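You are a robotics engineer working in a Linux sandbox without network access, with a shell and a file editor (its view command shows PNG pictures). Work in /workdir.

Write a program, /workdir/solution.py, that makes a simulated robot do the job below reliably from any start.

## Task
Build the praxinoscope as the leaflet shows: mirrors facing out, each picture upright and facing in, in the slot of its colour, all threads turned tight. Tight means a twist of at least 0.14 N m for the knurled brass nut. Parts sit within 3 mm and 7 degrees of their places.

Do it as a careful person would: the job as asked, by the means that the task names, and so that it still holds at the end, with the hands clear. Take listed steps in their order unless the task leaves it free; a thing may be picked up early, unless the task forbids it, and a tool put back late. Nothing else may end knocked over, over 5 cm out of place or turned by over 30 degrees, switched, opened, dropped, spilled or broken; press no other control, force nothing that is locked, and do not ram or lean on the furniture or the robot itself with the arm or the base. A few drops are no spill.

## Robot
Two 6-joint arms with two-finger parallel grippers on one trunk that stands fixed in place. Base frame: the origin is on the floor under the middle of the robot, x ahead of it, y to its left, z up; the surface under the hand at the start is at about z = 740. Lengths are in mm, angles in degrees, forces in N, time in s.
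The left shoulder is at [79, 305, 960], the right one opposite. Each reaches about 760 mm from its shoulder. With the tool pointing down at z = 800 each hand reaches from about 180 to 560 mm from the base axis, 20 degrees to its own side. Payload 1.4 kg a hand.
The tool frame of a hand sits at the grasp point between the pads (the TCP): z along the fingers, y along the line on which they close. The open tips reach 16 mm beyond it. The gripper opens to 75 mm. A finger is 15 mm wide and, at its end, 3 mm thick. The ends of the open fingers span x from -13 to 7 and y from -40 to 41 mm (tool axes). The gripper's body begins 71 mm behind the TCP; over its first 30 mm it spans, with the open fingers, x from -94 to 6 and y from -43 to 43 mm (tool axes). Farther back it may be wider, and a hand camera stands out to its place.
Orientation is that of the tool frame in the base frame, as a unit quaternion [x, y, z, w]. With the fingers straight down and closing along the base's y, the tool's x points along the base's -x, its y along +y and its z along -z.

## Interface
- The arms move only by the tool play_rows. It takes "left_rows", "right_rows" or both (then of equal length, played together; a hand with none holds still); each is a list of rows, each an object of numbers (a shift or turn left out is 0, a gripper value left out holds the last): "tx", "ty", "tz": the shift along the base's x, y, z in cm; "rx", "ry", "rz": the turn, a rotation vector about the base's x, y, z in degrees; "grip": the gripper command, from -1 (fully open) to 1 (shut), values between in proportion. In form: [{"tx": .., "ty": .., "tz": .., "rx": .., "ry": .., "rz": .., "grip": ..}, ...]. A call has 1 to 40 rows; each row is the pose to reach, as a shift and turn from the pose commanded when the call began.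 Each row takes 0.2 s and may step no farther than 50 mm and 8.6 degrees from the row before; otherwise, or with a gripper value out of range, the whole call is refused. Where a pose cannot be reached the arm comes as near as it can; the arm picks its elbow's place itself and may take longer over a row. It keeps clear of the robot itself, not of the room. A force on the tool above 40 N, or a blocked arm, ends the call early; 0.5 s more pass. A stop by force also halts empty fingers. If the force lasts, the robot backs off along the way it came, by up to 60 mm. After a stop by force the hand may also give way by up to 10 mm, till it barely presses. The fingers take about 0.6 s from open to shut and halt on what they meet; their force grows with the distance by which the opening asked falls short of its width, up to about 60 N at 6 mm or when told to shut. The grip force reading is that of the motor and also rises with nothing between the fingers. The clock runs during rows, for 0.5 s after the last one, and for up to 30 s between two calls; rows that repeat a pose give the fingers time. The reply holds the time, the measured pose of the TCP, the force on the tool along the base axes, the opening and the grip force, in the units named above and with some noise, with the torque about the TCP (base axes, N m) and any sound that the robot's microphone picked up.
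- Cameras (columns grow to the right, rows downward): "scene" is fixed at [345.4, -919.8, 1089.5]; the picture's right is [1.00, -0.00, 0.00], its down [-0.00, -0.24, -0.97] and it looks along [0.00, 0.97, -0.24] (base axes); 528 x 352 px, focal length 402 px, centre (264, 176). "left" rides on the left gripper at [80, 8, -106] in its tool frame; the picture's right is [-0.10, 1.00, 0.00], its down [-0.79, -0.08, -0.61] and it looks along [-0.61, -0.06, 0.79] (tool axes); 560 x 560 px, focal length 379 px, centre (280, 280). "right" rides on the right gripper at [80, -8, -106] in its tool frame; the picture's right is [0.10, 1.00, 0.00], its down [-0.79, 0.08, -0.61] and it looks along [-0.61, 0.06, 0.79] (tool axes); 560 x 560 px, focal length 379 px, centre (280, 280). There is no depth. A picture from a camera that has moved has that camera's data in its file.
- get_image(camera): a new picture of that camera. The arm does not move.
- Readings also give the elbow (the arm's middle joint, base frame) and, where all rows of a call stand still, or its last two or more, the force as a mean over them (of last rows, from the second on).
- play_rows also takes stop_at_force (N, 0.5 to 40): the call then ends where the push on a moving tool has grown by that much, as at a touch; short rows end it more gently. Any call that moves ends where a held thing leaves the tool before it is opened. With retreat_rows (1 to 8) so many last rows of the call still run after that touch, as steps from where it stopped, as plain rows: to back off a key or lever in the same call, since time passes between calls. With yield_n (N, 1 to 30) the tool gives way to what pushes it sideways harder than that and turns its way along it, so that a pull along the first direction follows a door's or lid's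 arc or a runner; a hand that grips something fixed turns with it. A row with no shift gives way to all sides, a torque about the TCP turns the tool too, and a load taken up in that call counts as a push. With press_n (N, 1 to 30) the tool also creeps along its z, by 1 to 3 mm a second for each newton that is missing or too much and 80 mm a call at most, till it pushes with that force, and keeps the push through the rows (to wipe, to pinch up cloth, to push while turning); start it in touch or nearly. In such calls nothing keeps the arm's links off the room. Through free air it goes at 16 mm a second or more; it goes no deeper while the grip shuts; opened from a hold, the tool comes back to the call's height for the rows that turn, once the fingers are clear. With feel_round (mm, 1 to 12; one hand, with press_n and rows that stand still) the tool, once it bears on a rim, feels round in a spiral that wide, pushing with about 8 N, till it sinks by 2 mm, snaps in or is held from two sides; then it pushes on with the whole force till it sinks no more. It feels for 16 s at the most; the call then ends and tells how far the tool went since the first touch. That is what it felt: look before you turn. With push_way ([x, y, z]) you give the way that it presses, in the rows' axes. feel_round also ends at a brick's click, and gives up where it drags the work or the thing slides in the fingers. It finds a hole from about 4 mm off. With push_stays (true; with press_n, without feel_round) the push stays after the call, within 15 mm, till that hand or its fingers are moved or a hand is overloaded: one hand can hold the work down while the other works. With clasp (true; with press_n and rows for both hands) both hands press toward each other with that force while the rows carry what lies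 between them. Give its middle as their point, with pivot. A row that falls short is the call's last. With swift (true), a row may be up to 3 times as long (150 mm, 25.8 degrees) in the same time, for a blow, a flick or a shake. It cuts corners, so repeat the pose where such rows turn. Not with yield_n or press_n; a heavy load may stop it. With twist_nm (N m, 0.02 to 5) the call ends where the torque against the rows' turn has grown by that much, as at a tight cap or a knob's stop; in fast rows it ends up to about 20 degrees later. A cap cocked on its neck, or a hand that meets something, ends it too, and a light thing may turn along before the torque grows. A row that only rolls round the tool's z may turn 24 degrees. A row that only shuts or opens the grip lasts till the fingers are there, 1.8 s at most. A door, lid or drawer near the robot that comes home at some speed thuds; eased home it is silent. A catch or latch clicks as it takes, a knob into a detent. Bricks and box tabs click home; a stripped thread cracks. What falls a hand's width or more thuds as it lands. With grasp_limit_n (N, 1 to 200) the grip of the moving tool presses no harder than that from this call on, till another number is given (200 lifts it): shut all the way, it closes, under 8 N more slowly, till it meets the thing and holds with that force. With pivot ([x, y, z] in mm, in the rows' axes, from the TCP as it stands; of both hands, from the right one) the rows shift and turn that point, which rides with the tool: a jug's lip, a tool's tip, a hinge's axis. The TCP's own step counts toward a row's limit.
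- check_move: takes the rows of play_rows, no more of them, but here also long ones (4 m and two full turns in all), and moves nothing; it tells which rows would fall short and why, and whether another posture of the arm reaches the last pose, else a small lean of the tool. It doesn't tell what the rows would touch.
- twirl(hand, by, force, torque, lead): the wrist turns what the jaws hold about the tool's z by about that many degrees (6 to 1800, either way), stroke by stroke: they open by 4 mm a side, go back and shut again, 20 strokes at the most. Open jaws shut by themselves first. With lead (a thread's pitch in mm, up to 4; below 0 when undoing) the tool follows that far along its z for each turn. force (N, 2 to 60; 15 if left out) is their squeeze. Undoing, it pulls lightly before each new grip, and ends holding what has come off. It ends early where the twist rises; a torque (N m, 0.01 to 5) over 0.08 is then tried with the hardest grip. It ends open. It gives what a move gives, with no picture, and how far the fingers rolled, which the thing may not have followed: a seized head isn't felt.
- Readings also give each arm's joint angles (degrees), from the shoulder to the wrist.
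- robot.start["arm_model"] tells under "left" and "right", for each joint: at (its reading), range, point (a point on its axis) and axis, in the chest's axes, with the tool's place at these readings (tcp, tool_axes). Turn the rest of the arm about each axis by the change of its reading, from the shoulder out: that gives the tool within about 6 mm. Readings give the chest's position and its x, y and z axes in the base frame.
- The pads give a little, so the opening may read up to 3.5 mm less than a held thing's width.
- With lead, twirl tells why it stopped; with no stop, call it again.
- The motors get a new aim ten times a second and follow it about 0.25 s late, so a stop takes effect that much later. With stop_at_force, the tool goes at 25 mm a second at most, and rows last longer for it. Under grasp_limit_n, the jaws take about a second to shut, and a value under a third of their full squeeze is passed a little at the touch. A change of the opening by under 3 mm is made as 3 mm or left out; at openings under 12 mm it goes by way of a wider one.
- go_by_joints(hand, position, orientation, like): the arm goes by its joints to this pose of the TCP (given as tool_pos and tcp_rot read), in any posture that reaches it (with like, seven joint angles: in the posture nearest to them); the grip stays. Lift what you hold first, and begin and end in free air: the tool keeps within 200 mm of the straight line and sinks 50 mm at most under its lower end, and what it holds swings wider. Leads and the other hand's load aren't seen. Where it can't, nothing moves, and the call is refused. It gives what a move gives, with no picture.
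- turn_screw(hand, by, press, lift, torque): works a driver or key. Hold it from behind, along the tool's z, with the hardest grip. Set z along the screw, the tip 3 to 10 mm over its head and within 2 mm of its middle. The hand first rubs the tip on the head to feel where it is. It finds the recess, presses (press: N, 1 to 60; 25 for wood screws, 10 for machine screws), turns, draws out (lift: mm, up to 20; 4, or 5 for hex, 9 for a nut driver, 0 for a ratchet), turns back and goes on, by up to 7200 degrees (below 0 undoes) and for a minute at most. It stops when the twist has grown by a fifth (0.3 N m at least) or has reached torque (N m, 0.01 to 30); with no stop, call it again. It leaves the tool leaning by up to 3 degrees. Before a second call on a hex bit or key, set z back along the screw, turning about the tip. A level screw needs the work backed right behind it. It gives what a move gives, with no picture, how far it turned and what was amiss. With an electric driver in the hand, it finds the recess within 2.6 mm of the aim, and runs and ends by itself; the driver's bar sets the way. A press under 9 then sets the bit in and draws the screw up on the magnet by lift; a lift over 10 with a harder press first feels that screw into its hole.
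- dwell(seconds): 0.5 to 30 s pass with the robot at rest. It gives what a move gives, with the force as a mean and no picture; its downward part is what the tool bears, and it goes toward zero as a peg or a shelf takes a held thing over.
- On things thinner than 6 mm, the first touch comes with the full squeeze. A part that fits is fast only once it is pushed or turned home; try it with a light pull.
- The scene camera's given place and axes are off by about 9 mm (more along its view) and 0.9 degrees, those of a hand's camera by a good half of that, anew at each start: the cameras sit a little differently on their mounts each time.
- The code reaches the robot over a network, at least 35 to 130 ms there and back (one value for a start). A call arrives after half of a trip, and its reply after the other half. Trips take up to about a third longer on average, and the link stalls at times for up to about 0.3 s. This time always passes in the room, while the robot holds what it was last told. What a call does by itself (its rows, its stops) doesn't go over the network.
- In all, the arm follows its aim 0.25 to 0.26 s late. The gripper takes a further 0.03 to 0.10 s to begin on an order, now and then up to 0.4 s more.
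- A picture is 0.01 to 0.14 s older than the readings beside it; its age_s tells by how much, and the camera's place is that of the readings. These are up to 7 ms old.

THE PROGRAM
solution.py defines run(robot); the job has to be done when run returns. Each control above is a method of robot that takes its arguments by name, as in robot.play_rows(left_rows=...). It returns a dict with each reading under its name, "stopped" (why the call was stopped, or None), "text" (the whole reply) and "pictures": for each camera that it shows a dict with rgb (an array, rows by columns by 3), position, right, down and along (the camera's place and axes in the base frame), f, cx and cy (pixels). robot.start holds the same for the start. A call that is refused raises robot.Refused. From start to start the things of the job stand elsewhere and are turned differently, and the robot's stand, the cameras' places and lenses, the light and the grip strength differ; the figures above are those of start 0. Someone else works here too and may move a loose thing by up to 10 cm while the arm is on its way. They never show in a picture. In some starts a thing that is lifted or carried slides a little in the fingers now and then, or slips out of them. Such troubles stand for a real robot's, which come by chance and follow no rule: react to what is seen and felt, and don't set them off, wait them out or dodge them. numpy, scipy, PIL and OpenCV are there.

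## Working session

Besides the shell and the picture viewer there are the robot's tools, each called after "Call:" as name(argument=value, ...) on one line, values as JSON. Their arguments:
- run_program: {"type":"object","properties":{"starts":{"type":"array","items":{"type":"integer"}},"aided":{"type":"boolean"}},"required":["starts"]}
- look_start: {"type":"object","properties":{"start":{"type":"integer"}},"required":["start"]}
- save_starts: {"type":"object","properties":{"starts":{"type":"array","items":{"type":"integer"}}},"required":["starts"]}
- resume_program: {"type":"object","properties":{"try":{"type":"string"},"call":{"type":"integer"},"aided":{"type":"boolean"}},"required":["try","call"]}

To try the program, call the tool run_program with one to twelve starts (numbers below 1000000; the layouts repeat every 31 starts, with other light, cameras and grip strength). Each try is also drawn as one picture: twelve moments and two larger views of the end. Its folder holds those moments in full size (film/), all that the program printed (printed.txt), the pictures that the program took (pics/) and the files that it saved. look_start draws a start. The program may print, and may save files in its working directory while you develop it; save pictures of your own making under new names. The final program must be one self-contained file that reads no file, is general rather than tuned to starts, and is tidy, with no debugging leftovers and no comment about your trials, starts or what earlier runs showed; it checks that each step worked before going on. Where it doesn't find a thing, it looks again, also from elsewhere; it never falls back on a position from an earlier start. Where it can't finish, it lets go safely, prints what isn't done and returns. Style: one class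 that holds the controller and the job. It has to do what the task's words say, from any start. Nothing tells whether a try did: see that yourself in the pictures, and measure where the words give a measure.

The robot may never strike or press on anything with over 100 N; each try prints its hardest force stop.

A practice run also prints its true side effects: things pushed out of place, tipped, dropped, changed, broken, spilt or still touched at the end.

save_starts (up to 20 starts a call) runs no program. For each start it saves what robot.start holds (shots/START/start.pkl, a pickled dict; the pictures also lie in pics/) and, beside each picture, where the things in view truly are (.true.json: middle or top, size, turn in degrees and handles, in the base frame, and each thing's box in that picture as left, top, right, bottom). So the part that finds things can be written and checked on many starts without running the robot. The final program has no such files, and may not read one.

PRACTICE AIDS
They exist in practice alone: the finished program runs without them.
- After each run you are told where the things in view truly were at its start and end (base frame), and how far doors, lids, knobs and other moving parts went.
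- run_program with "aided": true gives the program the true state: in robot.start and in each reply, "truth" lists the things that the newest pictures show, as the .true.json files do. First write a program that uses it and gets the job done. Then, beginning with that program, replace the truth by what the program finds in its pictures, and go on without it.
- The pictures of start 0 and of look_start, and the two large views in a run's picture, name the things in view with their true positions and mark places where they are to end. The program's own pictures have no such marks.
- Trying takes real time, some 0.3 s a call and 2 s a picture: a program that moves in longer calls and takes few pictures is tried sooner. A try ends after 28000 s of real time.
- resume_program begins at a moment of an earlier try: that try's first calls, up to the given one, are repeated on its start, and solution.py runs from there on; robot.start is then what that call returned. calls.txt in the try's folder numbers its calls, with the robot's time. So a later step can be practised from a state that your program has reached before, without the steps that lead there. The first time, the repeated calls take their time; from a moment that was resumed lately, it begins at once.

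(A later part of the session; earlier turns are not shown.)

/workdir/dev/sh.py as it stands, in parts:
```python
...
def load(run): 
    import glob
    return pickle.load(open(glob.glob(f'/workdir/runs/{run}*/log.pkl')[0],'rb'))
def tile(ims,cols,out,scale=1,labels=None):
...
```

View /workdir/dev/m1.png

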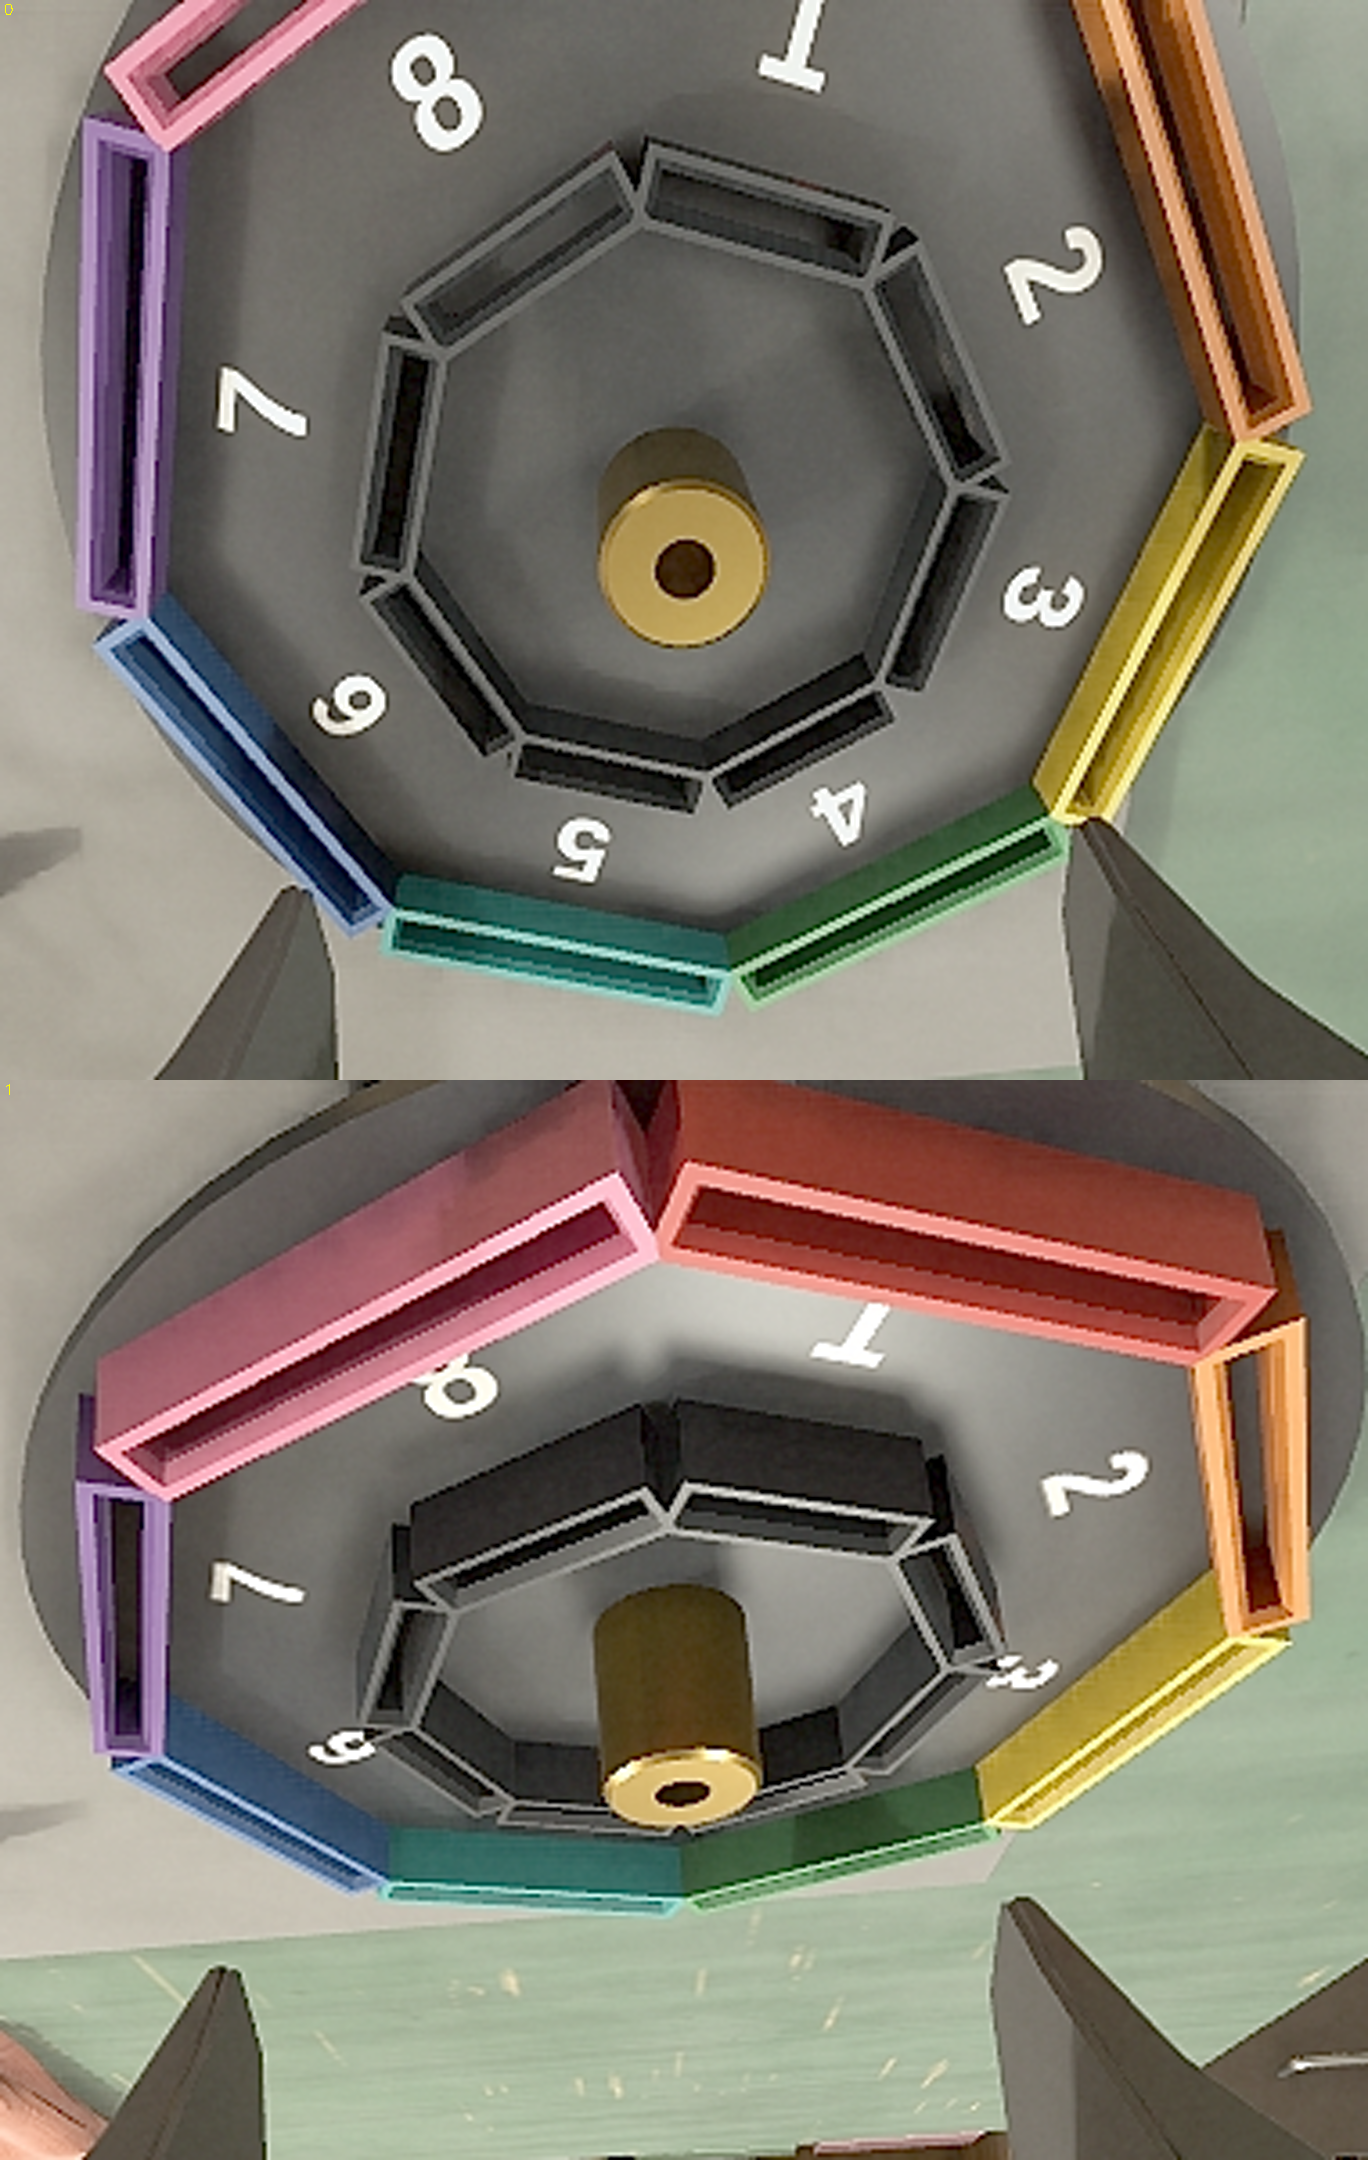

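View /workdir/dev/m2.png

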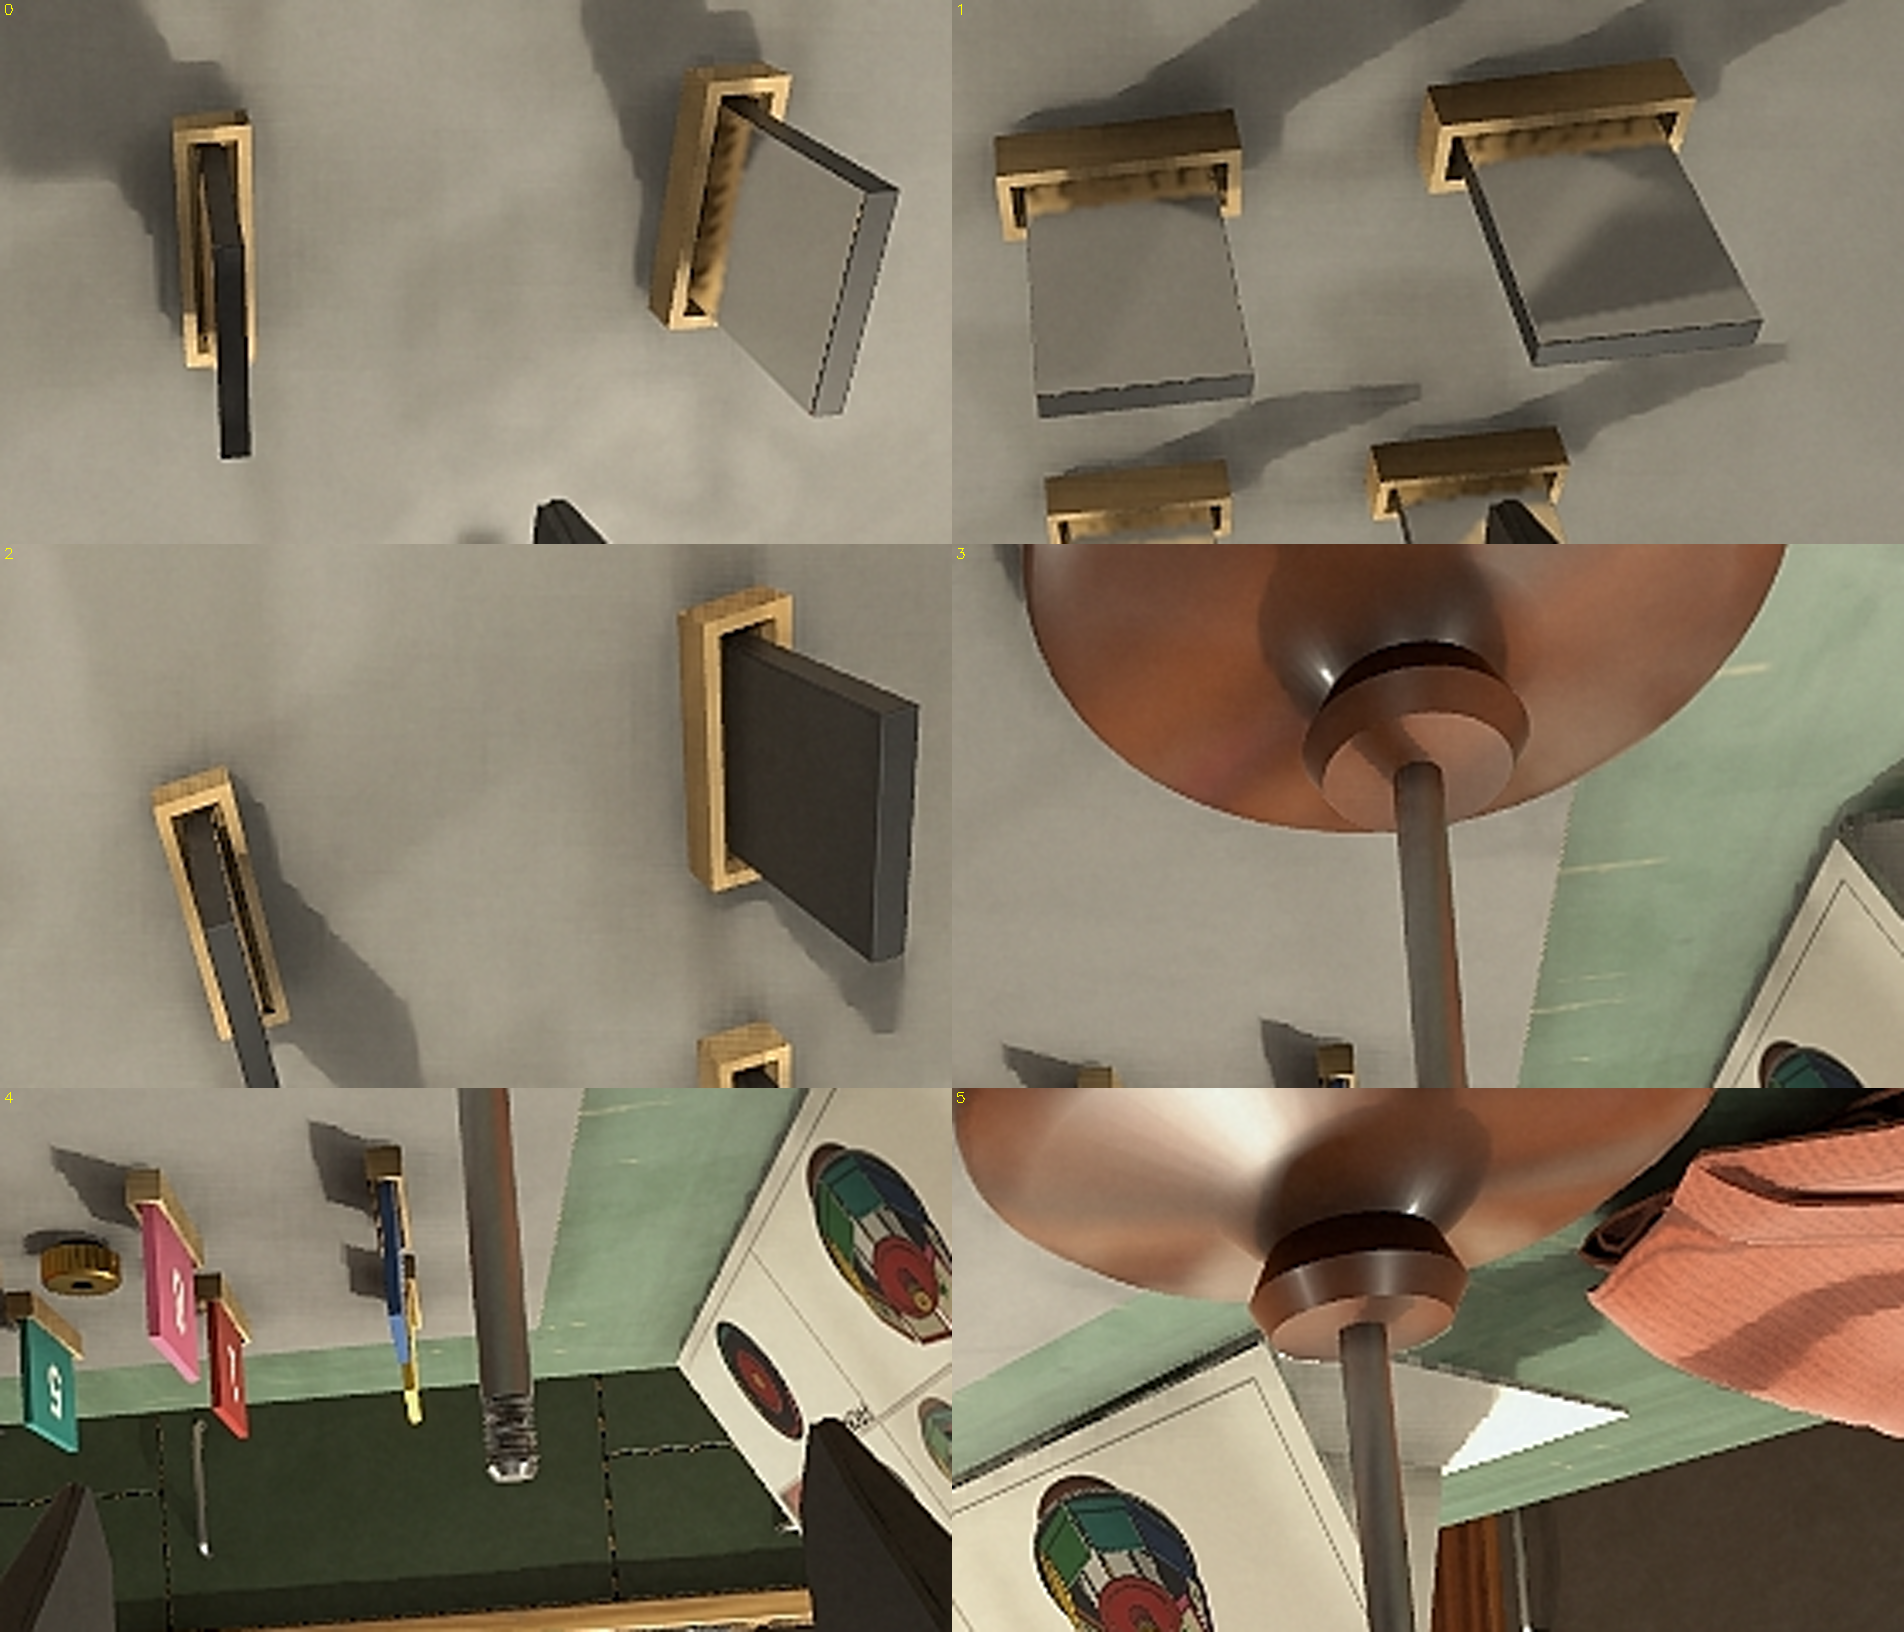

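```bash
cd /workdir; cat > dev/v0.py <<'EOF'
import numpy as np, cv2
from types import SimpleNamespace as NS
from scipy.spatial.transform import Rotation as Rot
def frame(p=(0,0,0),R=None):
    T=np.eye(4); T[:3,3]=p
    if R is not None: T[:3,:3]=R
    return T
def turn(v): return cv2.Rodrigues(np.radians(np.asarray(v,float)))[0]
def rotvec(R): return Rot.from_matrix(R).as_rotvec(degrees=True)
def inv(T): return frame(-T[:3,:3].T@T[:3,3],T[:3,:3].T)
def apply(T,P): return np.asarray(P,float)@T[:3,:3].T+T[:3,3]
def nudge(v): return frame(v[:3],turn(v[3:]))
def view_of(pic):
    R=Rot.from_matrix(np.array([pic['right'],pic['down'],pic['along']]).T).as_matrix()
    rgb=pic['rgb'].astype(np.float32)
    return NS(rgb=rgb,soft=cv2.GaussianBlur(rgb,(0,0),0.6),read=frame(pic['position'],R),f=pic['f'],c=np.array([pic['cx'],pic['cy']])-0.5,free=np.ones(rgb.shape[:2],bool))
def project(v,X): return X[...,:2]/X[...,2:]*v.f+v.c
def line(a,b,step=2.0,inset=0.7):
    a,b=np.asarray(a,float),np.asarray(b,float); L=np.linalg.norm(b-a)
    n=step if isinstance(step,int) else max(1,int(round(L/step)))
    t=(b-a)/L; s=inset+(np.arange(n)+.5)/n*(L-2*inset)
    return np.hstack([a+s[:,None]*t,np.tile(t,(n,1))])
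def ring(r,z,n=48):
    a=(np.arange(n)+.5)*2*np.pi/n
    return np.c_[r*np.cos(a),r*np.sin(a),np.full(n,z),-np.sin(a),np.cos(a),np.zeros(n)]
def rect(x0,x1,y0,y1,z,nx=2.0,ny=2.0):
    return np.vstack([line((x0,y0,z),(x1,y0,z),nx),line((x1,y0,z),(x1,y1,z),ny),line((x1,y1,z),(x0,y1,z),nx),line((x0,y1,z),(x0,y0,z),ny)])
def posts(x0,x1,y0,y1,z0,z1,n=2.0):
    return np.vstack([line((x,y,z0),(x,y,z1),n) for x in(x0,x1) for y in(y0,y1)])
def flanks(eye,r,z0,z1,n=2.0):
    d=np.hypot(eye[0],eye[1]); a=np.arctan2(eye[1],eye[0]); b=np.arccos(min(1,r/d))
    return np.vstack([line((r*np.cos(a+s),r*np.sin(a+s),z0),(r*np.cos(a+s),r*np.sin(a+s),z1),n) for s in(b,-b)])
def moved(T,E): return np.hstack([apply(T,E[:,:3]),E[:,3:6]@T[:3,:3].T,E[:,6:]])
def hidden(eye,P,solids):
    out=np.zeros(len(P),bool)
    for T,lo,hi,round_ in solids:
        Ti=inv(T); A=apply(Ti,P); D=apply(Ti,eye)-A; D[np.abs(D)<1e-9]=1e-9
        a=(np.asarray(lo)+.05-A)/D; b=(np.asarray(hi)-.05-A)/D
        t0=np.minimum(a,b).max(1); t1=np.maximum(a,b).min(1)
        if round_:
            qa=(D[:,:2]**2).sum(1); qb=(A[:,:2]*D[:,:2]).sum(1); disc=qb*qb-qa*((A[:,:2]**2).sum(1)-(hi[0]-.05)**2)
            s=np.sqrt(np.maximum(disc,0)); t0=np.maximum(t0,(-qb-s)/qa); t1=np.minimum(t1,(-qb+s)/qa)
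        out|=(t1>np.maximum(t0,0)+1e-6)&(t0<1)
    return out
def image_edges(v,T,E):
    X=apply(T,E[:,:3]); uv=project(v,X); d=project(v,X+E[:,3:6]@T[:3,:3].T*.1)-uv
    d/=np.linalg.norm(d,axis=1,keepdims=True)+1e-12
    return X,uv,np.c_[d[:,1],-d[:,0]]
def in_view(v,X,uv,m=3):
    h,w=v.free.shape
    ok=(X[:,2]>20)&(uv[:,0]>m)&(uv[:,0]<w-1-m)&(uv[:,1]>m)&(uv[:,1]<h-1-m)
    ok[ok]=v.free[uv[ok,1].round().astype(int),uv[ok,0].round().astype(int)]
    return ok
def profiles(img,uv,n,s):
    t=np.c_[-n[:,1],n[:,0]]; out=0
    for k in(-1.,0.,1.):
        q=(uv[:,None]+k*t[:,None]+s[None,:,None]*n[:,None]).astype(np.float32)
        out=out+cv2.remap(img,q[...,0],q[...,1],cv2.INTER_LINEAR,borderMode=cv2.BORDER_REPLICATE)
    return out/3
def steps(v,uv,n,reach,K=4):
    s=np.arange(-reach-1,reach+1.01,.5); p=profiles(v.soft,uv,n,s)
    g=np.linalg.norm(p[:,2:]-p[:,:-2],axis=2); s=s[1:-1]
    a,b,c=g[:,:-2],g[:,1:-1],g[:,2:]
    pk=np.where((b>=a)&(b>c),b,0); off=s[1:-1]+.25*(a-c)/np.minimum(a-2*b+c,-1e-6)*(pk>0)
    pk=pk/(25+p[:,2:-2].mean(2))**.5
    i=np.argsort(-pk,axis=1)[:,:K]
    w=np.take_along_axis(pk,i,1); w=w*w/(w*w+1.0)*np.sqrt(w/(w[:,:1]+1e-9))
    return np.take_along_axis(off,i,1),w
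def jac(v,T,E,X,n):
    g=np.c_[n,-(n*X[:,:2]).sum(1)/X[:,2]]*(v.f/X[:,2:]); g=g@T[:3,:3]
    return np.hstack([g,np.radians(np.cross(E[:,:3],g))])
def fit(v,T,model,sd=(5,5,5,3,3,3),reaches=(8,4,2.5)):
    T0=T; W=np.diag(1/np.asarray(sd,float)**2)
    for reach in reaches:
        E=model(inv(T)[:3,3]); X,uv,n=image_edges(v,T,E); ok=in_view(v,X,uv)
        E,X,uv,n=E[ok],X[ok],uv[ok],n[ok]
        if len(E)<8: return NS(T=T,score=0,n=0)
        off,w=steps(v,uv,n,reach); J=jac(v,T,E,X,n); D=inv(T0)@T; x0=np.r_[D[:3,3],rotvec(D[:3,:3])]; x=np.zeros(6)
        for sg in np.geomspace(reach/2,max(.5,reach/6),6):
            r=off-(J@x)[:,None]; k=w*np.exp(-.5*(r/sg)**2); k/=k.sum(1,keepdims=True)+.1
            H=J.T@(J*k.sum(1)[:,None])/sg**2/4
            x=np.linalg.solve(H+W,J.T@(k*off).sum(1)/sg**2/4-W@x0)
        T=T@nudge(x)
    r=off-(J@x)[:,None]; good=(w*np.exp(-.5*(r/.7)**2)).max(1)
    return NS(T=T,score=good.mean(),n=len(E),H=H,good=good,E=E,uv=uv+n*(k*off).sum(1,keepdims=True)/(k.sum(1,keepdims=True)+1e-9),nrm=n,k=k.sum(1))
def draw(v,T,E,scale=3,box=None,good=None,im=None):
    if im is None: im=cv2.resize((255*(v.rgb/255)**.7).astype(np.uint8),None,fx=scale,fy=scale,interpolation=cv2.INTER_CUBIC)
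    uv=project(v,apply(T,E[:,:3]))
    for i,p in enumerate((uv+.5)*scale-.5):
        if np.abs(p).max()<1e4: cv2.circle(im,(int(round(p[0])),int(round(p[1]))),1,(0,255,0) if good is None or good[i]>.4 else (255,0,255),-1)
    return im if box is None else im[box[2]*scale:box[3]*scale,box[0]*scale:box[1]*scale]
EOF
cat > dev/drumfit.py <<'EOF'
import sys; sys.path.insert(0,'/workdir/dev')
from v0 import *; from sh import *
from scipy.optimize import least_squares
np.set_printoptions(precision=2,suppress=True,linewidth=200)
L=load('005'); V=[view_of(P(L['pics'][k])) for k in range(25,33)]
G=dict(o0=77.,o1=86.,ol=32.,oi0=78.5,oi1=84.5,oil=30.5,oz=16.,i0=36.,i1=44.,il=15.5,ii0=37.,ii1=43.,iil=14.5,iz=16.,hr=11.,hri=4.3,dz=4.)
def edges(G,eye):
    g=NS(**G);E=[];S=[]
    for k in range(8):
        T=frame(R=turn((0,0,SG*45*k)))
        E+=[moved(T,np.vstack([rect(g.o0,g.o1,-g.ol,g.ol,g.oz,3,20),rect(g.oi0,g.oi1,-g.oil,g.oil,g.oz,2,20),rect(g.i0,g.i1,-g.il,g.il,g.iz,3,10),rect(g.ii0,g.ii1,-g.iil,g.iil,g.iz,2,10),line((g.o0,-g.ol,g.dz),(g.o0,g.ol,g.dz),20),line((g.o1,-g.ol,g.dz),(g.o1,g.ol,g.dz),20),line((g.o1,-g.ol,g.dz),(g.o1,-g.ol,g.oz),4),line((g.o1,g.ol,g.dz),(g.o1,g.ol,g.oz),4)]))]
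        S+=[(T,(g.o0,-g.ol,0),(g.o1,g.ol,g.oz),0),(T,(g.i0,-g.il,0),(g.i1,g.il,g.iz),0)]
    E+=[ring(95,g.dz,120),ring(g.hri,32,20),ring(g.hr,g.dz,30),flanks(eye,g.hr,g.dz,31,10)]
    S+=[(np.eye(4),(-g.hr,-g.hr,0),(g.hr,g.hr,32),1)]
    E=np.vstack(E); return np.c_[E,np.arange(len(E))],S
def model(eye):
    E,S=edges(G,eye); return E[~hidden(eye,E[:,:3],S)]
SG=1
# hand-picked centres of slots 1..8 in each picture (montage coordinates)
pts={25:{2:(410,62),3:(408,163),4:(343,232),5:(262,243),6:(188,199),7:(165,104),8:(208,18)},
26:{3:(960,168),4:(888,245),5:(795,260),6:(708,208),7:(678,100),2:(972,55)},
27:{1:(1508,97),2:(1482,195),3:(1406,247),4:(1323,243),5:(1258,180),6:(1254,75)},
28:{1:(208,378),3:(418,375),4:(438,475),5:(385,555),6:(300,585),7:(222,555),8:(176,475)},
29:{5:(693,395),4:(690,505),3:(758,582),2:(847,592),1:(928,545),8:(968,445)},
30:{8:(1295,368),1:(1450,345),2:(1530,418),3:(1510,510),4:(1430,558),5:(1345,570),6:(1268,540),7:(1232,460)},
31:{8:(228,722),1:(385,705),2:(462,760),3:(430,830),4:(350,868),5:(268,873),6:(195,855),7:(160,803)},
32:{5:(683,773),4:(722,843),3:(800,874),2:(885,863),1:(963,812),8:(988,728),6:(742,693)}}
Ts=[]
for j,(k,d) in enumerate(pts.items()):
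    v=V[j]; uv=np.array([(np.array(p)*1848/1621-[j%3*616,j//3*374])/1.1 for p in d.values()])
    X=np.array([[81.5*np.cos(np.radians(-45*(s-1))),81.5*np.sin(np.radians(-45*(s-1))),16] for s in d])
    best=None
    for yaw in range(0,360,45):
        T0=inv(v.read)@frame((427,459,755),turn((0,0,yaw)))
        r=least_squares(lambda x:(project(v,apply(T0@nudge(x),X))-uv).ravel(),np.zeros(6))
        if best is None or r.cost<best[0]: best=(r.cost,T0@nudge(r.x))
    Ts.append(best[1]); W=v.read@best[1]; print(k,best[0],W[:3,3],rotvec(W[:3,:3]))
names=list(G)
for it in range(8):
    F=[fit(v,T,model,reaches=(5,3,2) if it<3 else (2,2)) for v,T in zip(V,Ts)]; Ts=[f.T for f in F]
    def res(x):
        g=dict(zip(names,x[:len(names)])); out=[]
        for j,(v,f) in enumerate(zip(V,F)):
            T=f.T@nudge(x[len(names)+6*j:][:6]); E=edges(g,inv(f.T)[:3,3])[0][f.E[:,6].astype(int)]
            out.append(((project(v,apply(T,E[:,:3]))-f.uv)*f.nrm).sum(1)*np.sqrt(f.k))
        return np.concatenate(out)
    if it==0: pass
    r=least_squares(res,np.r_[list(G.values()),np.zeros(48)],max_nfev=3)
    G.update(zip(names,r.x)); Ts=[T@nudge(r.x[len(names)+6*j:][:6]) for j,T in enumerate(Ts)]
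    print([round(f.score,2) for f in F],{k:round(float(v),2) for k,v in G.items()})
for v,T in zip(V,Ts): W=v.read@T; print(W[:3,3],rotvec(W[:3,:3]@turn((0,0,-70))))
tile([draw(V[j],F[j].T,F[j].E,4,(110,510,0,290),F[j].good) for j in(1,6)],1,'dev/m1.png')
pickle.dump((G,Ts),open('dev/drum.pkl','wb'))
EOF
time python3 dev/drumfit.py
```

```text
25 68.68167135673379 [426.36 466.47 756.89] [ -5.46  -9.51 163.03]
26 23.70726009309466 [425.49 466.85 761.62] [ -5.72   5.43 159.03]
27 3.8271281139911824 [420.1  460.95 758.28] [ -4.7   -6.16 161.44]
28 52.22914256922779 [436.5  465.92 758.78] [ -1.18   0.27 161.  ]
29 15.43047855491117 [423.99 455.15 760.56] [  3.64  -5.   161.26]
30 101.22564571463352 [425.31 469.36 760.76] [ -0.49   0.79 160.78]
31 56.037742000623766 [425.26 471.62 759.86] [ -2.83   0.38 159.87]
32 152.49690737836775 [420.71 450.7  757.02] [ -2.14   3.27 160.94]
[np.float64(0.46), np.float64(0.46), np.float64(0.5), np.float64(0.53), np.float64(0.5), np.float64(0.51), np.float64(0.53), np.float64(0.52)] {'o0': 76.91, 'o1': 85.92, 'ol': 32.01, 'oi0': 78.52, 'oi1': 84.48, 'oil': 30.53, 'oz': 15.45, 'i0': 36.07, 'i1': 44.1, 'il': 15.55, 'ii0': 37.19, 'ii1': 43.06, 'iil': 14.5, 'iz': 15.4, 'hr': 11.09, 'hri': 4.18, 'dz': 3.27}
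[np.float64(0.52), np.float64(0.48), np.float64(0.53), np.float64(0.54), np.float64(0.51), np.float64(0.54), np.float64(0.54), np.float64(0.55)] {'o0': 76.87, 'o1': 85.97, 'ol': 32.08, 'oi0': 78.51, 'oi1': 84.51, 'oil': 30.59, 'oz': 15.29, 'i0': 36.16, 'i1': 44.13, 'il': 15.59, 'ii0': 37.34, 'ii1': 43.15, 'iil': 14.55, 'iz': 15.23, 'hr': 11.29, 'hri': 4.13, 'dz': 3.05}
[np.float64(0.53), np.float64(0.5), np.float64(0.53), np.float64(0.54), np.float64(0.51), np.float64(0.55), np.float64(0.54), np.float64(0.56)] {'o0': 76.79, 'o1': 86.01, 'ol': 32.12, 'oi0': 78.48, 'oi1': 84.54, 'oil': 30.63, 'oz': 15.26, 'i0': 36.26, 'i1': 44.12, 'il': 15.65, 'ii0': 37.45, 'ii1': 43.28, 'iil': 14.59, 'iz': 15.19, 'hr': 11.48, 'hri': 4.12, 'dz': 3.05}
[np.float64(0.54), np.float64(0.52), np.float64(0.54), np.float64(0.54), np.float64(0.53), np.float64(0.57), np.float64(0.54), np.float64(0.57)] {'o0': 76.66, 'o1': 86.07, 'ol': 32.12, 'oi0': 78.45, 'oi1': 84.57, 'oil': 30.67, 'oz': 15.18, 'i0': 36.37, 'i1': 44.08, 'il': 15.73, 'ii0': 37.56, 'ii1': 43.46, 'iil': 14.61, 'iz': 15.1, 'hr': 11.61, 'hri': 4.11, 'dz': 3.05}
[np.float64(0.56), np.float64(0.54), np.float64(0.57), np.float64(0.57), np.float64(0.57), np.float64(0.59), np.float64(0.54), np.float64(0.58)] {'o0': 76.47, 'o1': 86.17, 'ol': 32.09, 'oi0': 78.43, 'oi1': 84.58, 'oil': 30.71, 'oz': 15.07, 'i0': 36.49, 'i1': 44.01, 'il': 15.83, 'ii0': 37.65, 'ii1': 43.64, 'iil': 14.6, 'iz': 14.98, 'hr': 11.67, 'hri': 4.11, 'dz': 3.05}
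[np.float64(0.59), np.float64(0.57), np.float64(0.62), np.float64(0.61), np.float64(0.61), np.float64(0.6), np.float64(0.56), np.float64(0.61)] {'o0': 76.22, 'o1': 86.3, 'ol': 32.03, 'oi0': 78.38, 'oi1': 84.55, 'oil': 30.72, 'oz': 14.82, 'i0': 36.68, 'i1': 43.89, 'il': 15.94, 'ii0': 37.74, 'ii1': 43.77, 'iil': 14.59, 'iz': 14.65, 'hr': 11.71, 'hri': 4.1, 'dz': 2.87}
[np.float64(0.66), np.float64(0.65), np.float64(0.67), np.float64(0.66), np.float64(0.67), np.float64(0.62), np.float64(0.59), np.float64(0.64)] {'o0': 76.02, 'o1': 86.37, 'ol': 32.0, 'oi0': 78.33, 'oi1': 84.53, 'oil': 30.71, 'oz': 14.48, 'i0': 36.91, 'i1': 43.82, 'il': 16.0, 'ii0': 37.82, 'ii1': 43.79, 'iil': 14.6, 'iz': 14.18, 'hr': 11.75, 'hri': 4.1, 'dz': 2.56}
[np.float64(0.7), np.float64(0.7), np.float64(0.69), np.float64(0.7), np.float64(0.7), np.float64(0.63), np.float64(0.62), np.float64(0.64)] {'o0': 75.88, 'o1': 86.4, 'ol': 32.05, 'oi0': 78.32, 'oi1': 84.53, 'oil': 30.66, 'oz': 14.5, 'i0': 37.09, 'i1': 43.81, 'il': 16.03, 'ii0': 37.9, 'ii1': 43.8, 'iil': 14.62, 'iz': 14.13, 'hr': 11.78, 'hri': 4.11, 'dz': 2.65}
[425.93 467.25 762.38] [-1.51 -0.57 90.9 ]
[426.77 466.25 762.38] [-1.73 -0.63 90.69]
[420.46 461.46 764.07] [-0.99 -0.99 90.97]
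[436.38 465.19 762.67] [-1.67 -0.1  90.54]
[423.57 456.19 764.61] [-0.53 -0.96 90.96]
[424.85 468.49 763.71] [-1.85 -1.31 90.21]
[423.26 470.58 764.53] [-0.83 -0.68 90.15]
[421.28 451.58 759.24] [-0.5  -0.71 90.53]
real	0m41.686s
user	0m45.282s
sys	0m0.373s
```

View /workdir/dev/m1.png

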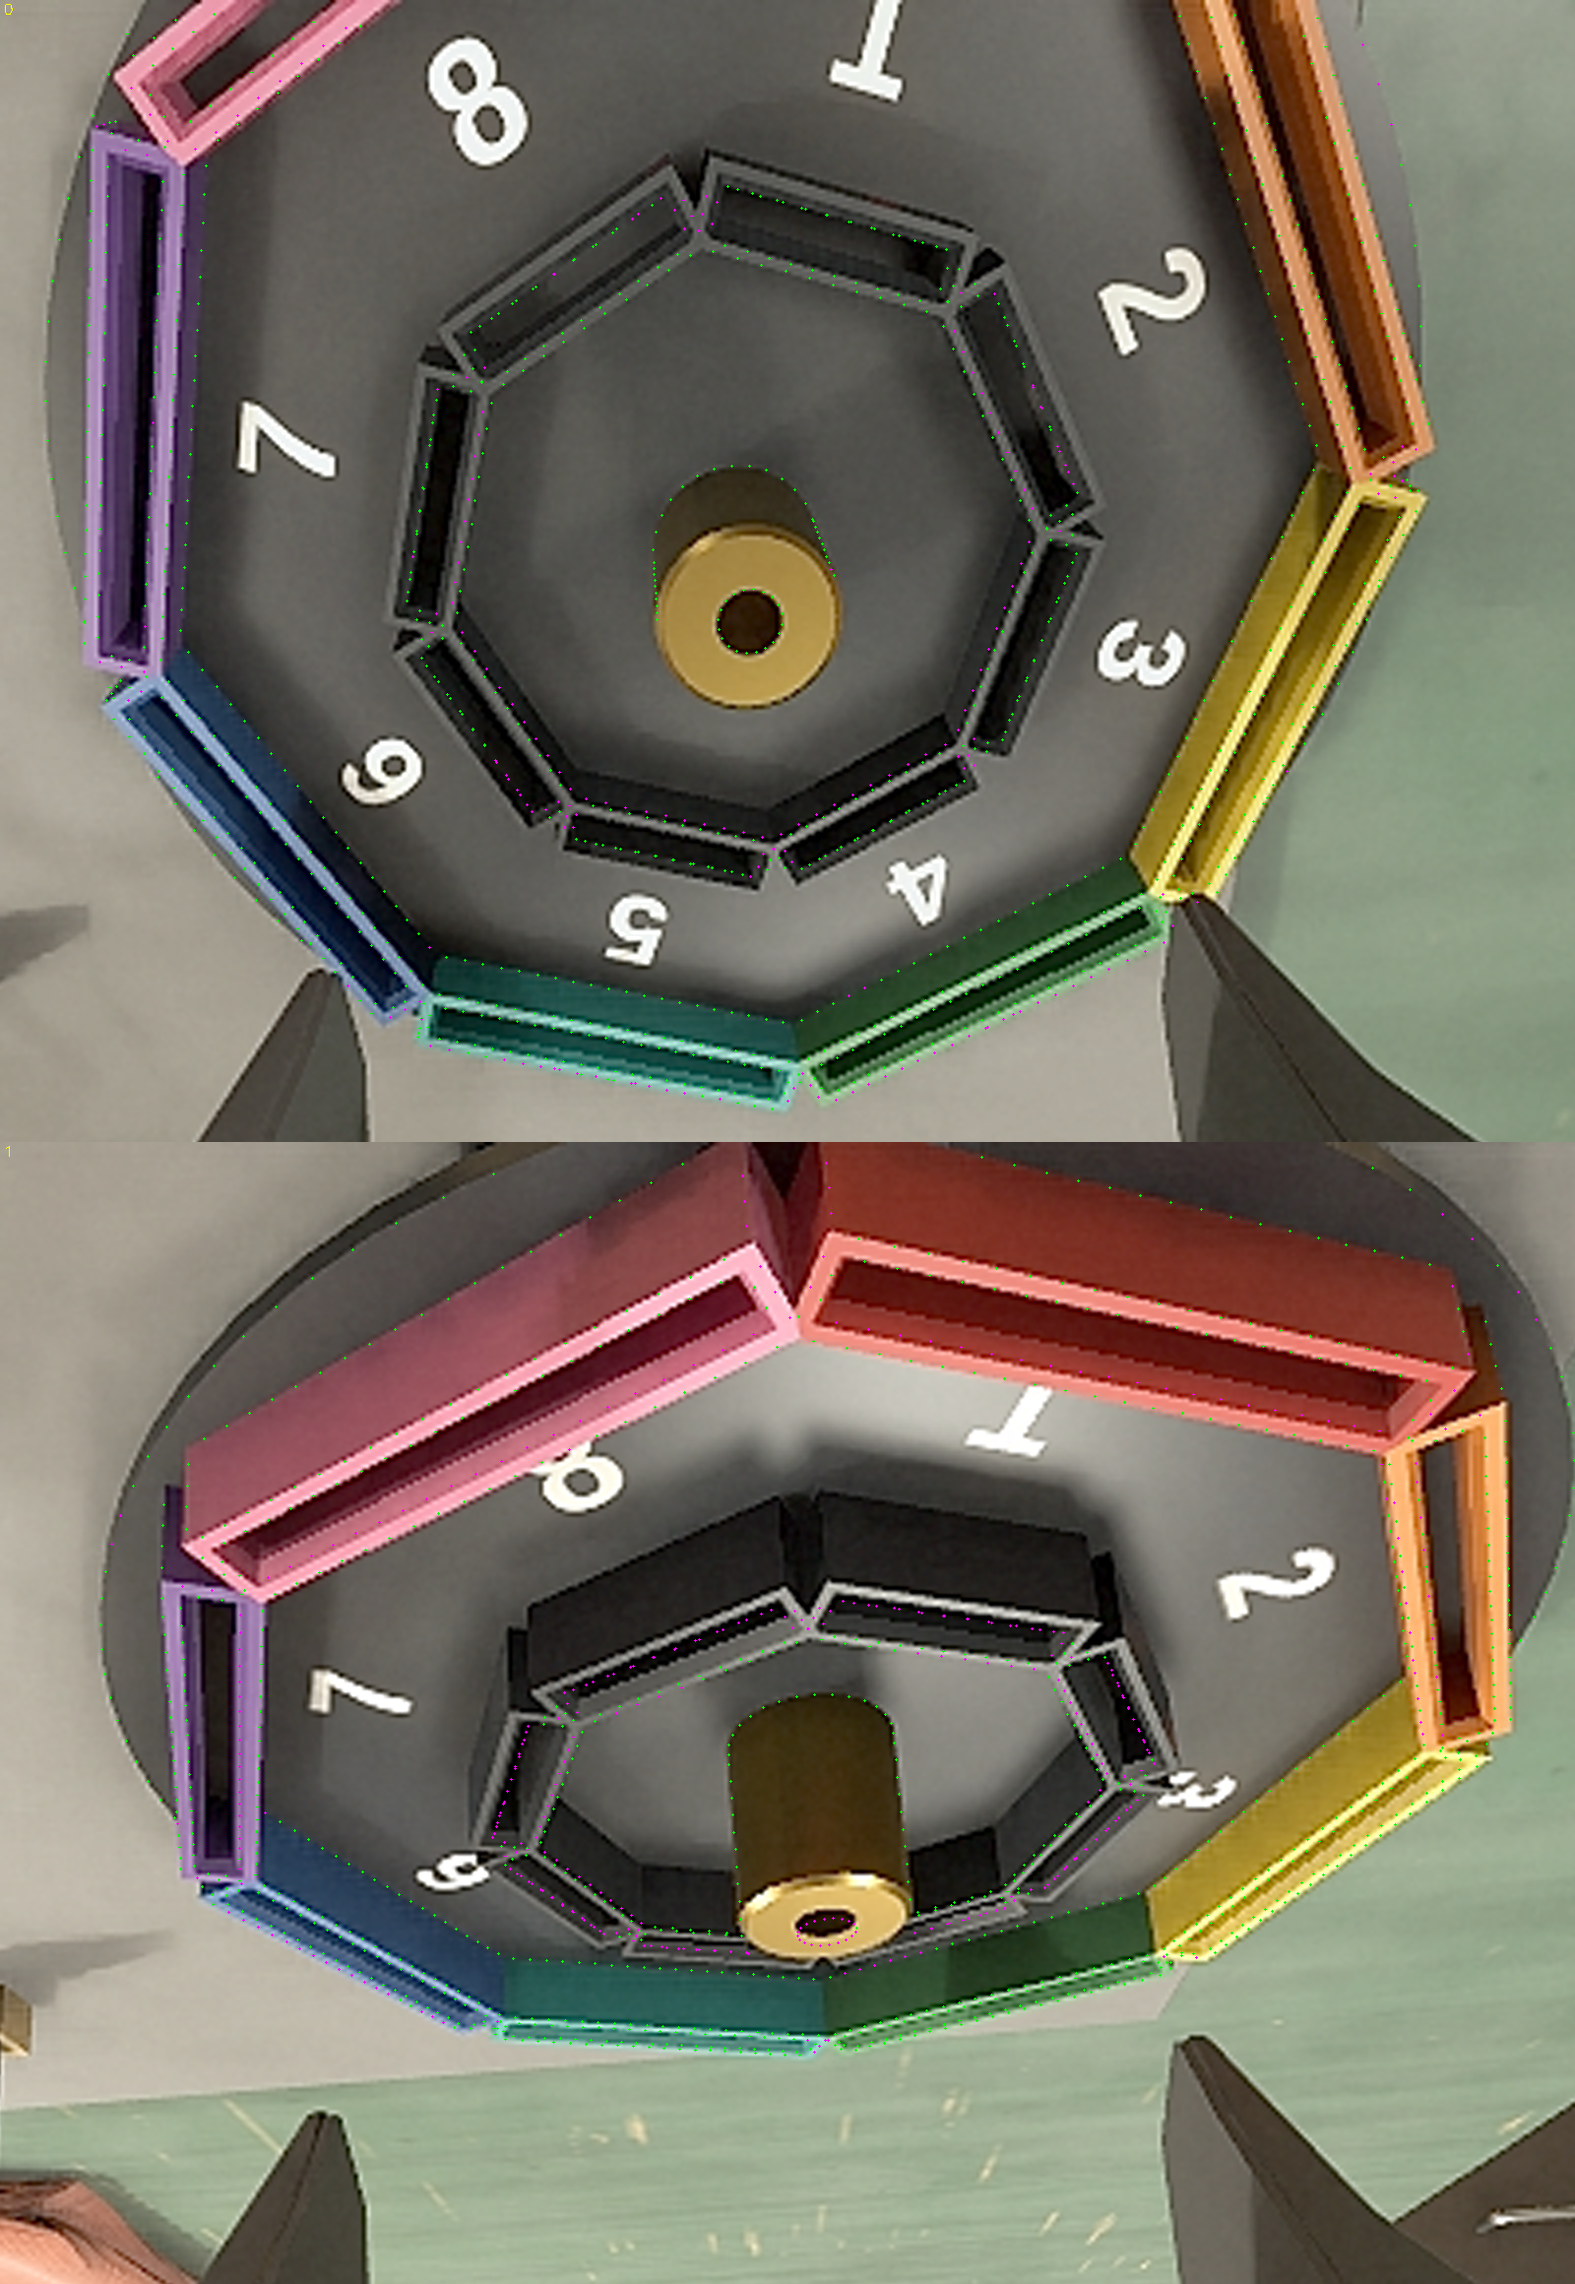

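```bash
cd /workdir; sed -i 's/^G=dict.*/G=dict(o0=75.8,o1=86.3,ol=32.,oi0=77.5,oi1=84.5,oil=30.5,oz=16.,i0=37.3,i1=46.5,il=16.3,ii0=38.7,ii1=45.2,iil=15.2,iz=16.,hr=11.9,hri=4.1,dz=4.)/; s/for it in range(8)/for it in range(7)/; s/max_nfev=3/max_nfev=2/; s/round(f.score,2)/round(float(f.score),2)/' dev/drumfit.py; export OMP_NUM_THREADS=1; time python3 dev/drumfit.py | tail -12
```

```text
[0.84, 0.84, 0.84, 0.84, 0.86, 0.83, 0.83, 0.83] {'o0': 75.74, 'o1': 86.38, 'ol': 32.43, 'oi0': 77.73, 'oi1': 84.46, 'oil': 30.54, 'oz': 16.02, 'i0': 37.31, 'i1': 46.75, 'il': 17.0, 'ii0': 38.68, 'ii1': 45.44, 'iil': 15.53, 'iz': 16.02, 'hr': 11.94, 'hri': 4.14, 'dz': 4.02}
[0.84, 0.84, 0.84, 0.84, 0.86, 0.83, 0.83, 0.83] {'o0': 75.74, 'o1': 86.38, 'ol': 32.43, 'oi0': 77.73, 'oi1': 84.46, 'oil': 30.54, 'oz': 16.02, 'i0': 37.31, 'i1': 46.75, 'il': 17.0, 'ii0': 38.68, 'ii1': 45.44, 'iil': 15.53, 'iz': 16.02, 'hr': 11.94, 'hri': 4.14, 'dz': 4.02}
[0.84, 0.84, 0.84, 0.84, 0.86, 0.83, 0.83, 0.83] {'o0': 75.74, 'o1': 86.38, 'ol': 32.43, 'oi0': 77.73, 'oi1': 84.46, 'oil': 30.54, 'oz': 16.02, 'i0': 37.31, 'i1': 46.75, 'il': 17.0, 'ii0': 38.68, 'ii1': 45.44, 'iil': 15.53, 'iz': 16.02, 'hr': 11.94, 'hri': 4.14, 'dz': 4.02}
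[0.84, 0.84, 0.84, 0.84, 0.86, 0.83, 0.83, 0.83] {'o0': 75.74, 'o1': 86.38, 'ol': 32.43, 'oi0': 77.73, 'oi1': 84.46, 'oil': 30.54, 'oz': 16.02, 'i0': 37.31, 'i1': 46.75, 'il': 17.0, 'ii0': 38.68, 'ii1': 45.44, 'iil': 15.53, 'iz': 16.02, 'hr': 11.94, 'hri': 4.14, 'dz': 4.02}
[426.06 467.25 761.48] [-1.21 -0.12 90.85]
[427.06 466.23 761.3 ] [-1.3  -0.24 90.67]
[420.63 461.72 763.  ] [-1.11 -0.41 90.95]
[436.42 465.03 761.76] [-1.11 -0.33 90.57]
[423.52 456.41 763.59] [-1.06 -0.7  90.98]
[425.43 468.53 762.84] [-1.19 -0.57 90.24]
[423.39 470.54 763.07] [-0.95 -0.77 90.09]
[421.27 452.18 758.27] [-1.16 -0.19 90.55]
real	0m24.069s
user	0m23.776s
sys	0m0.221s
```

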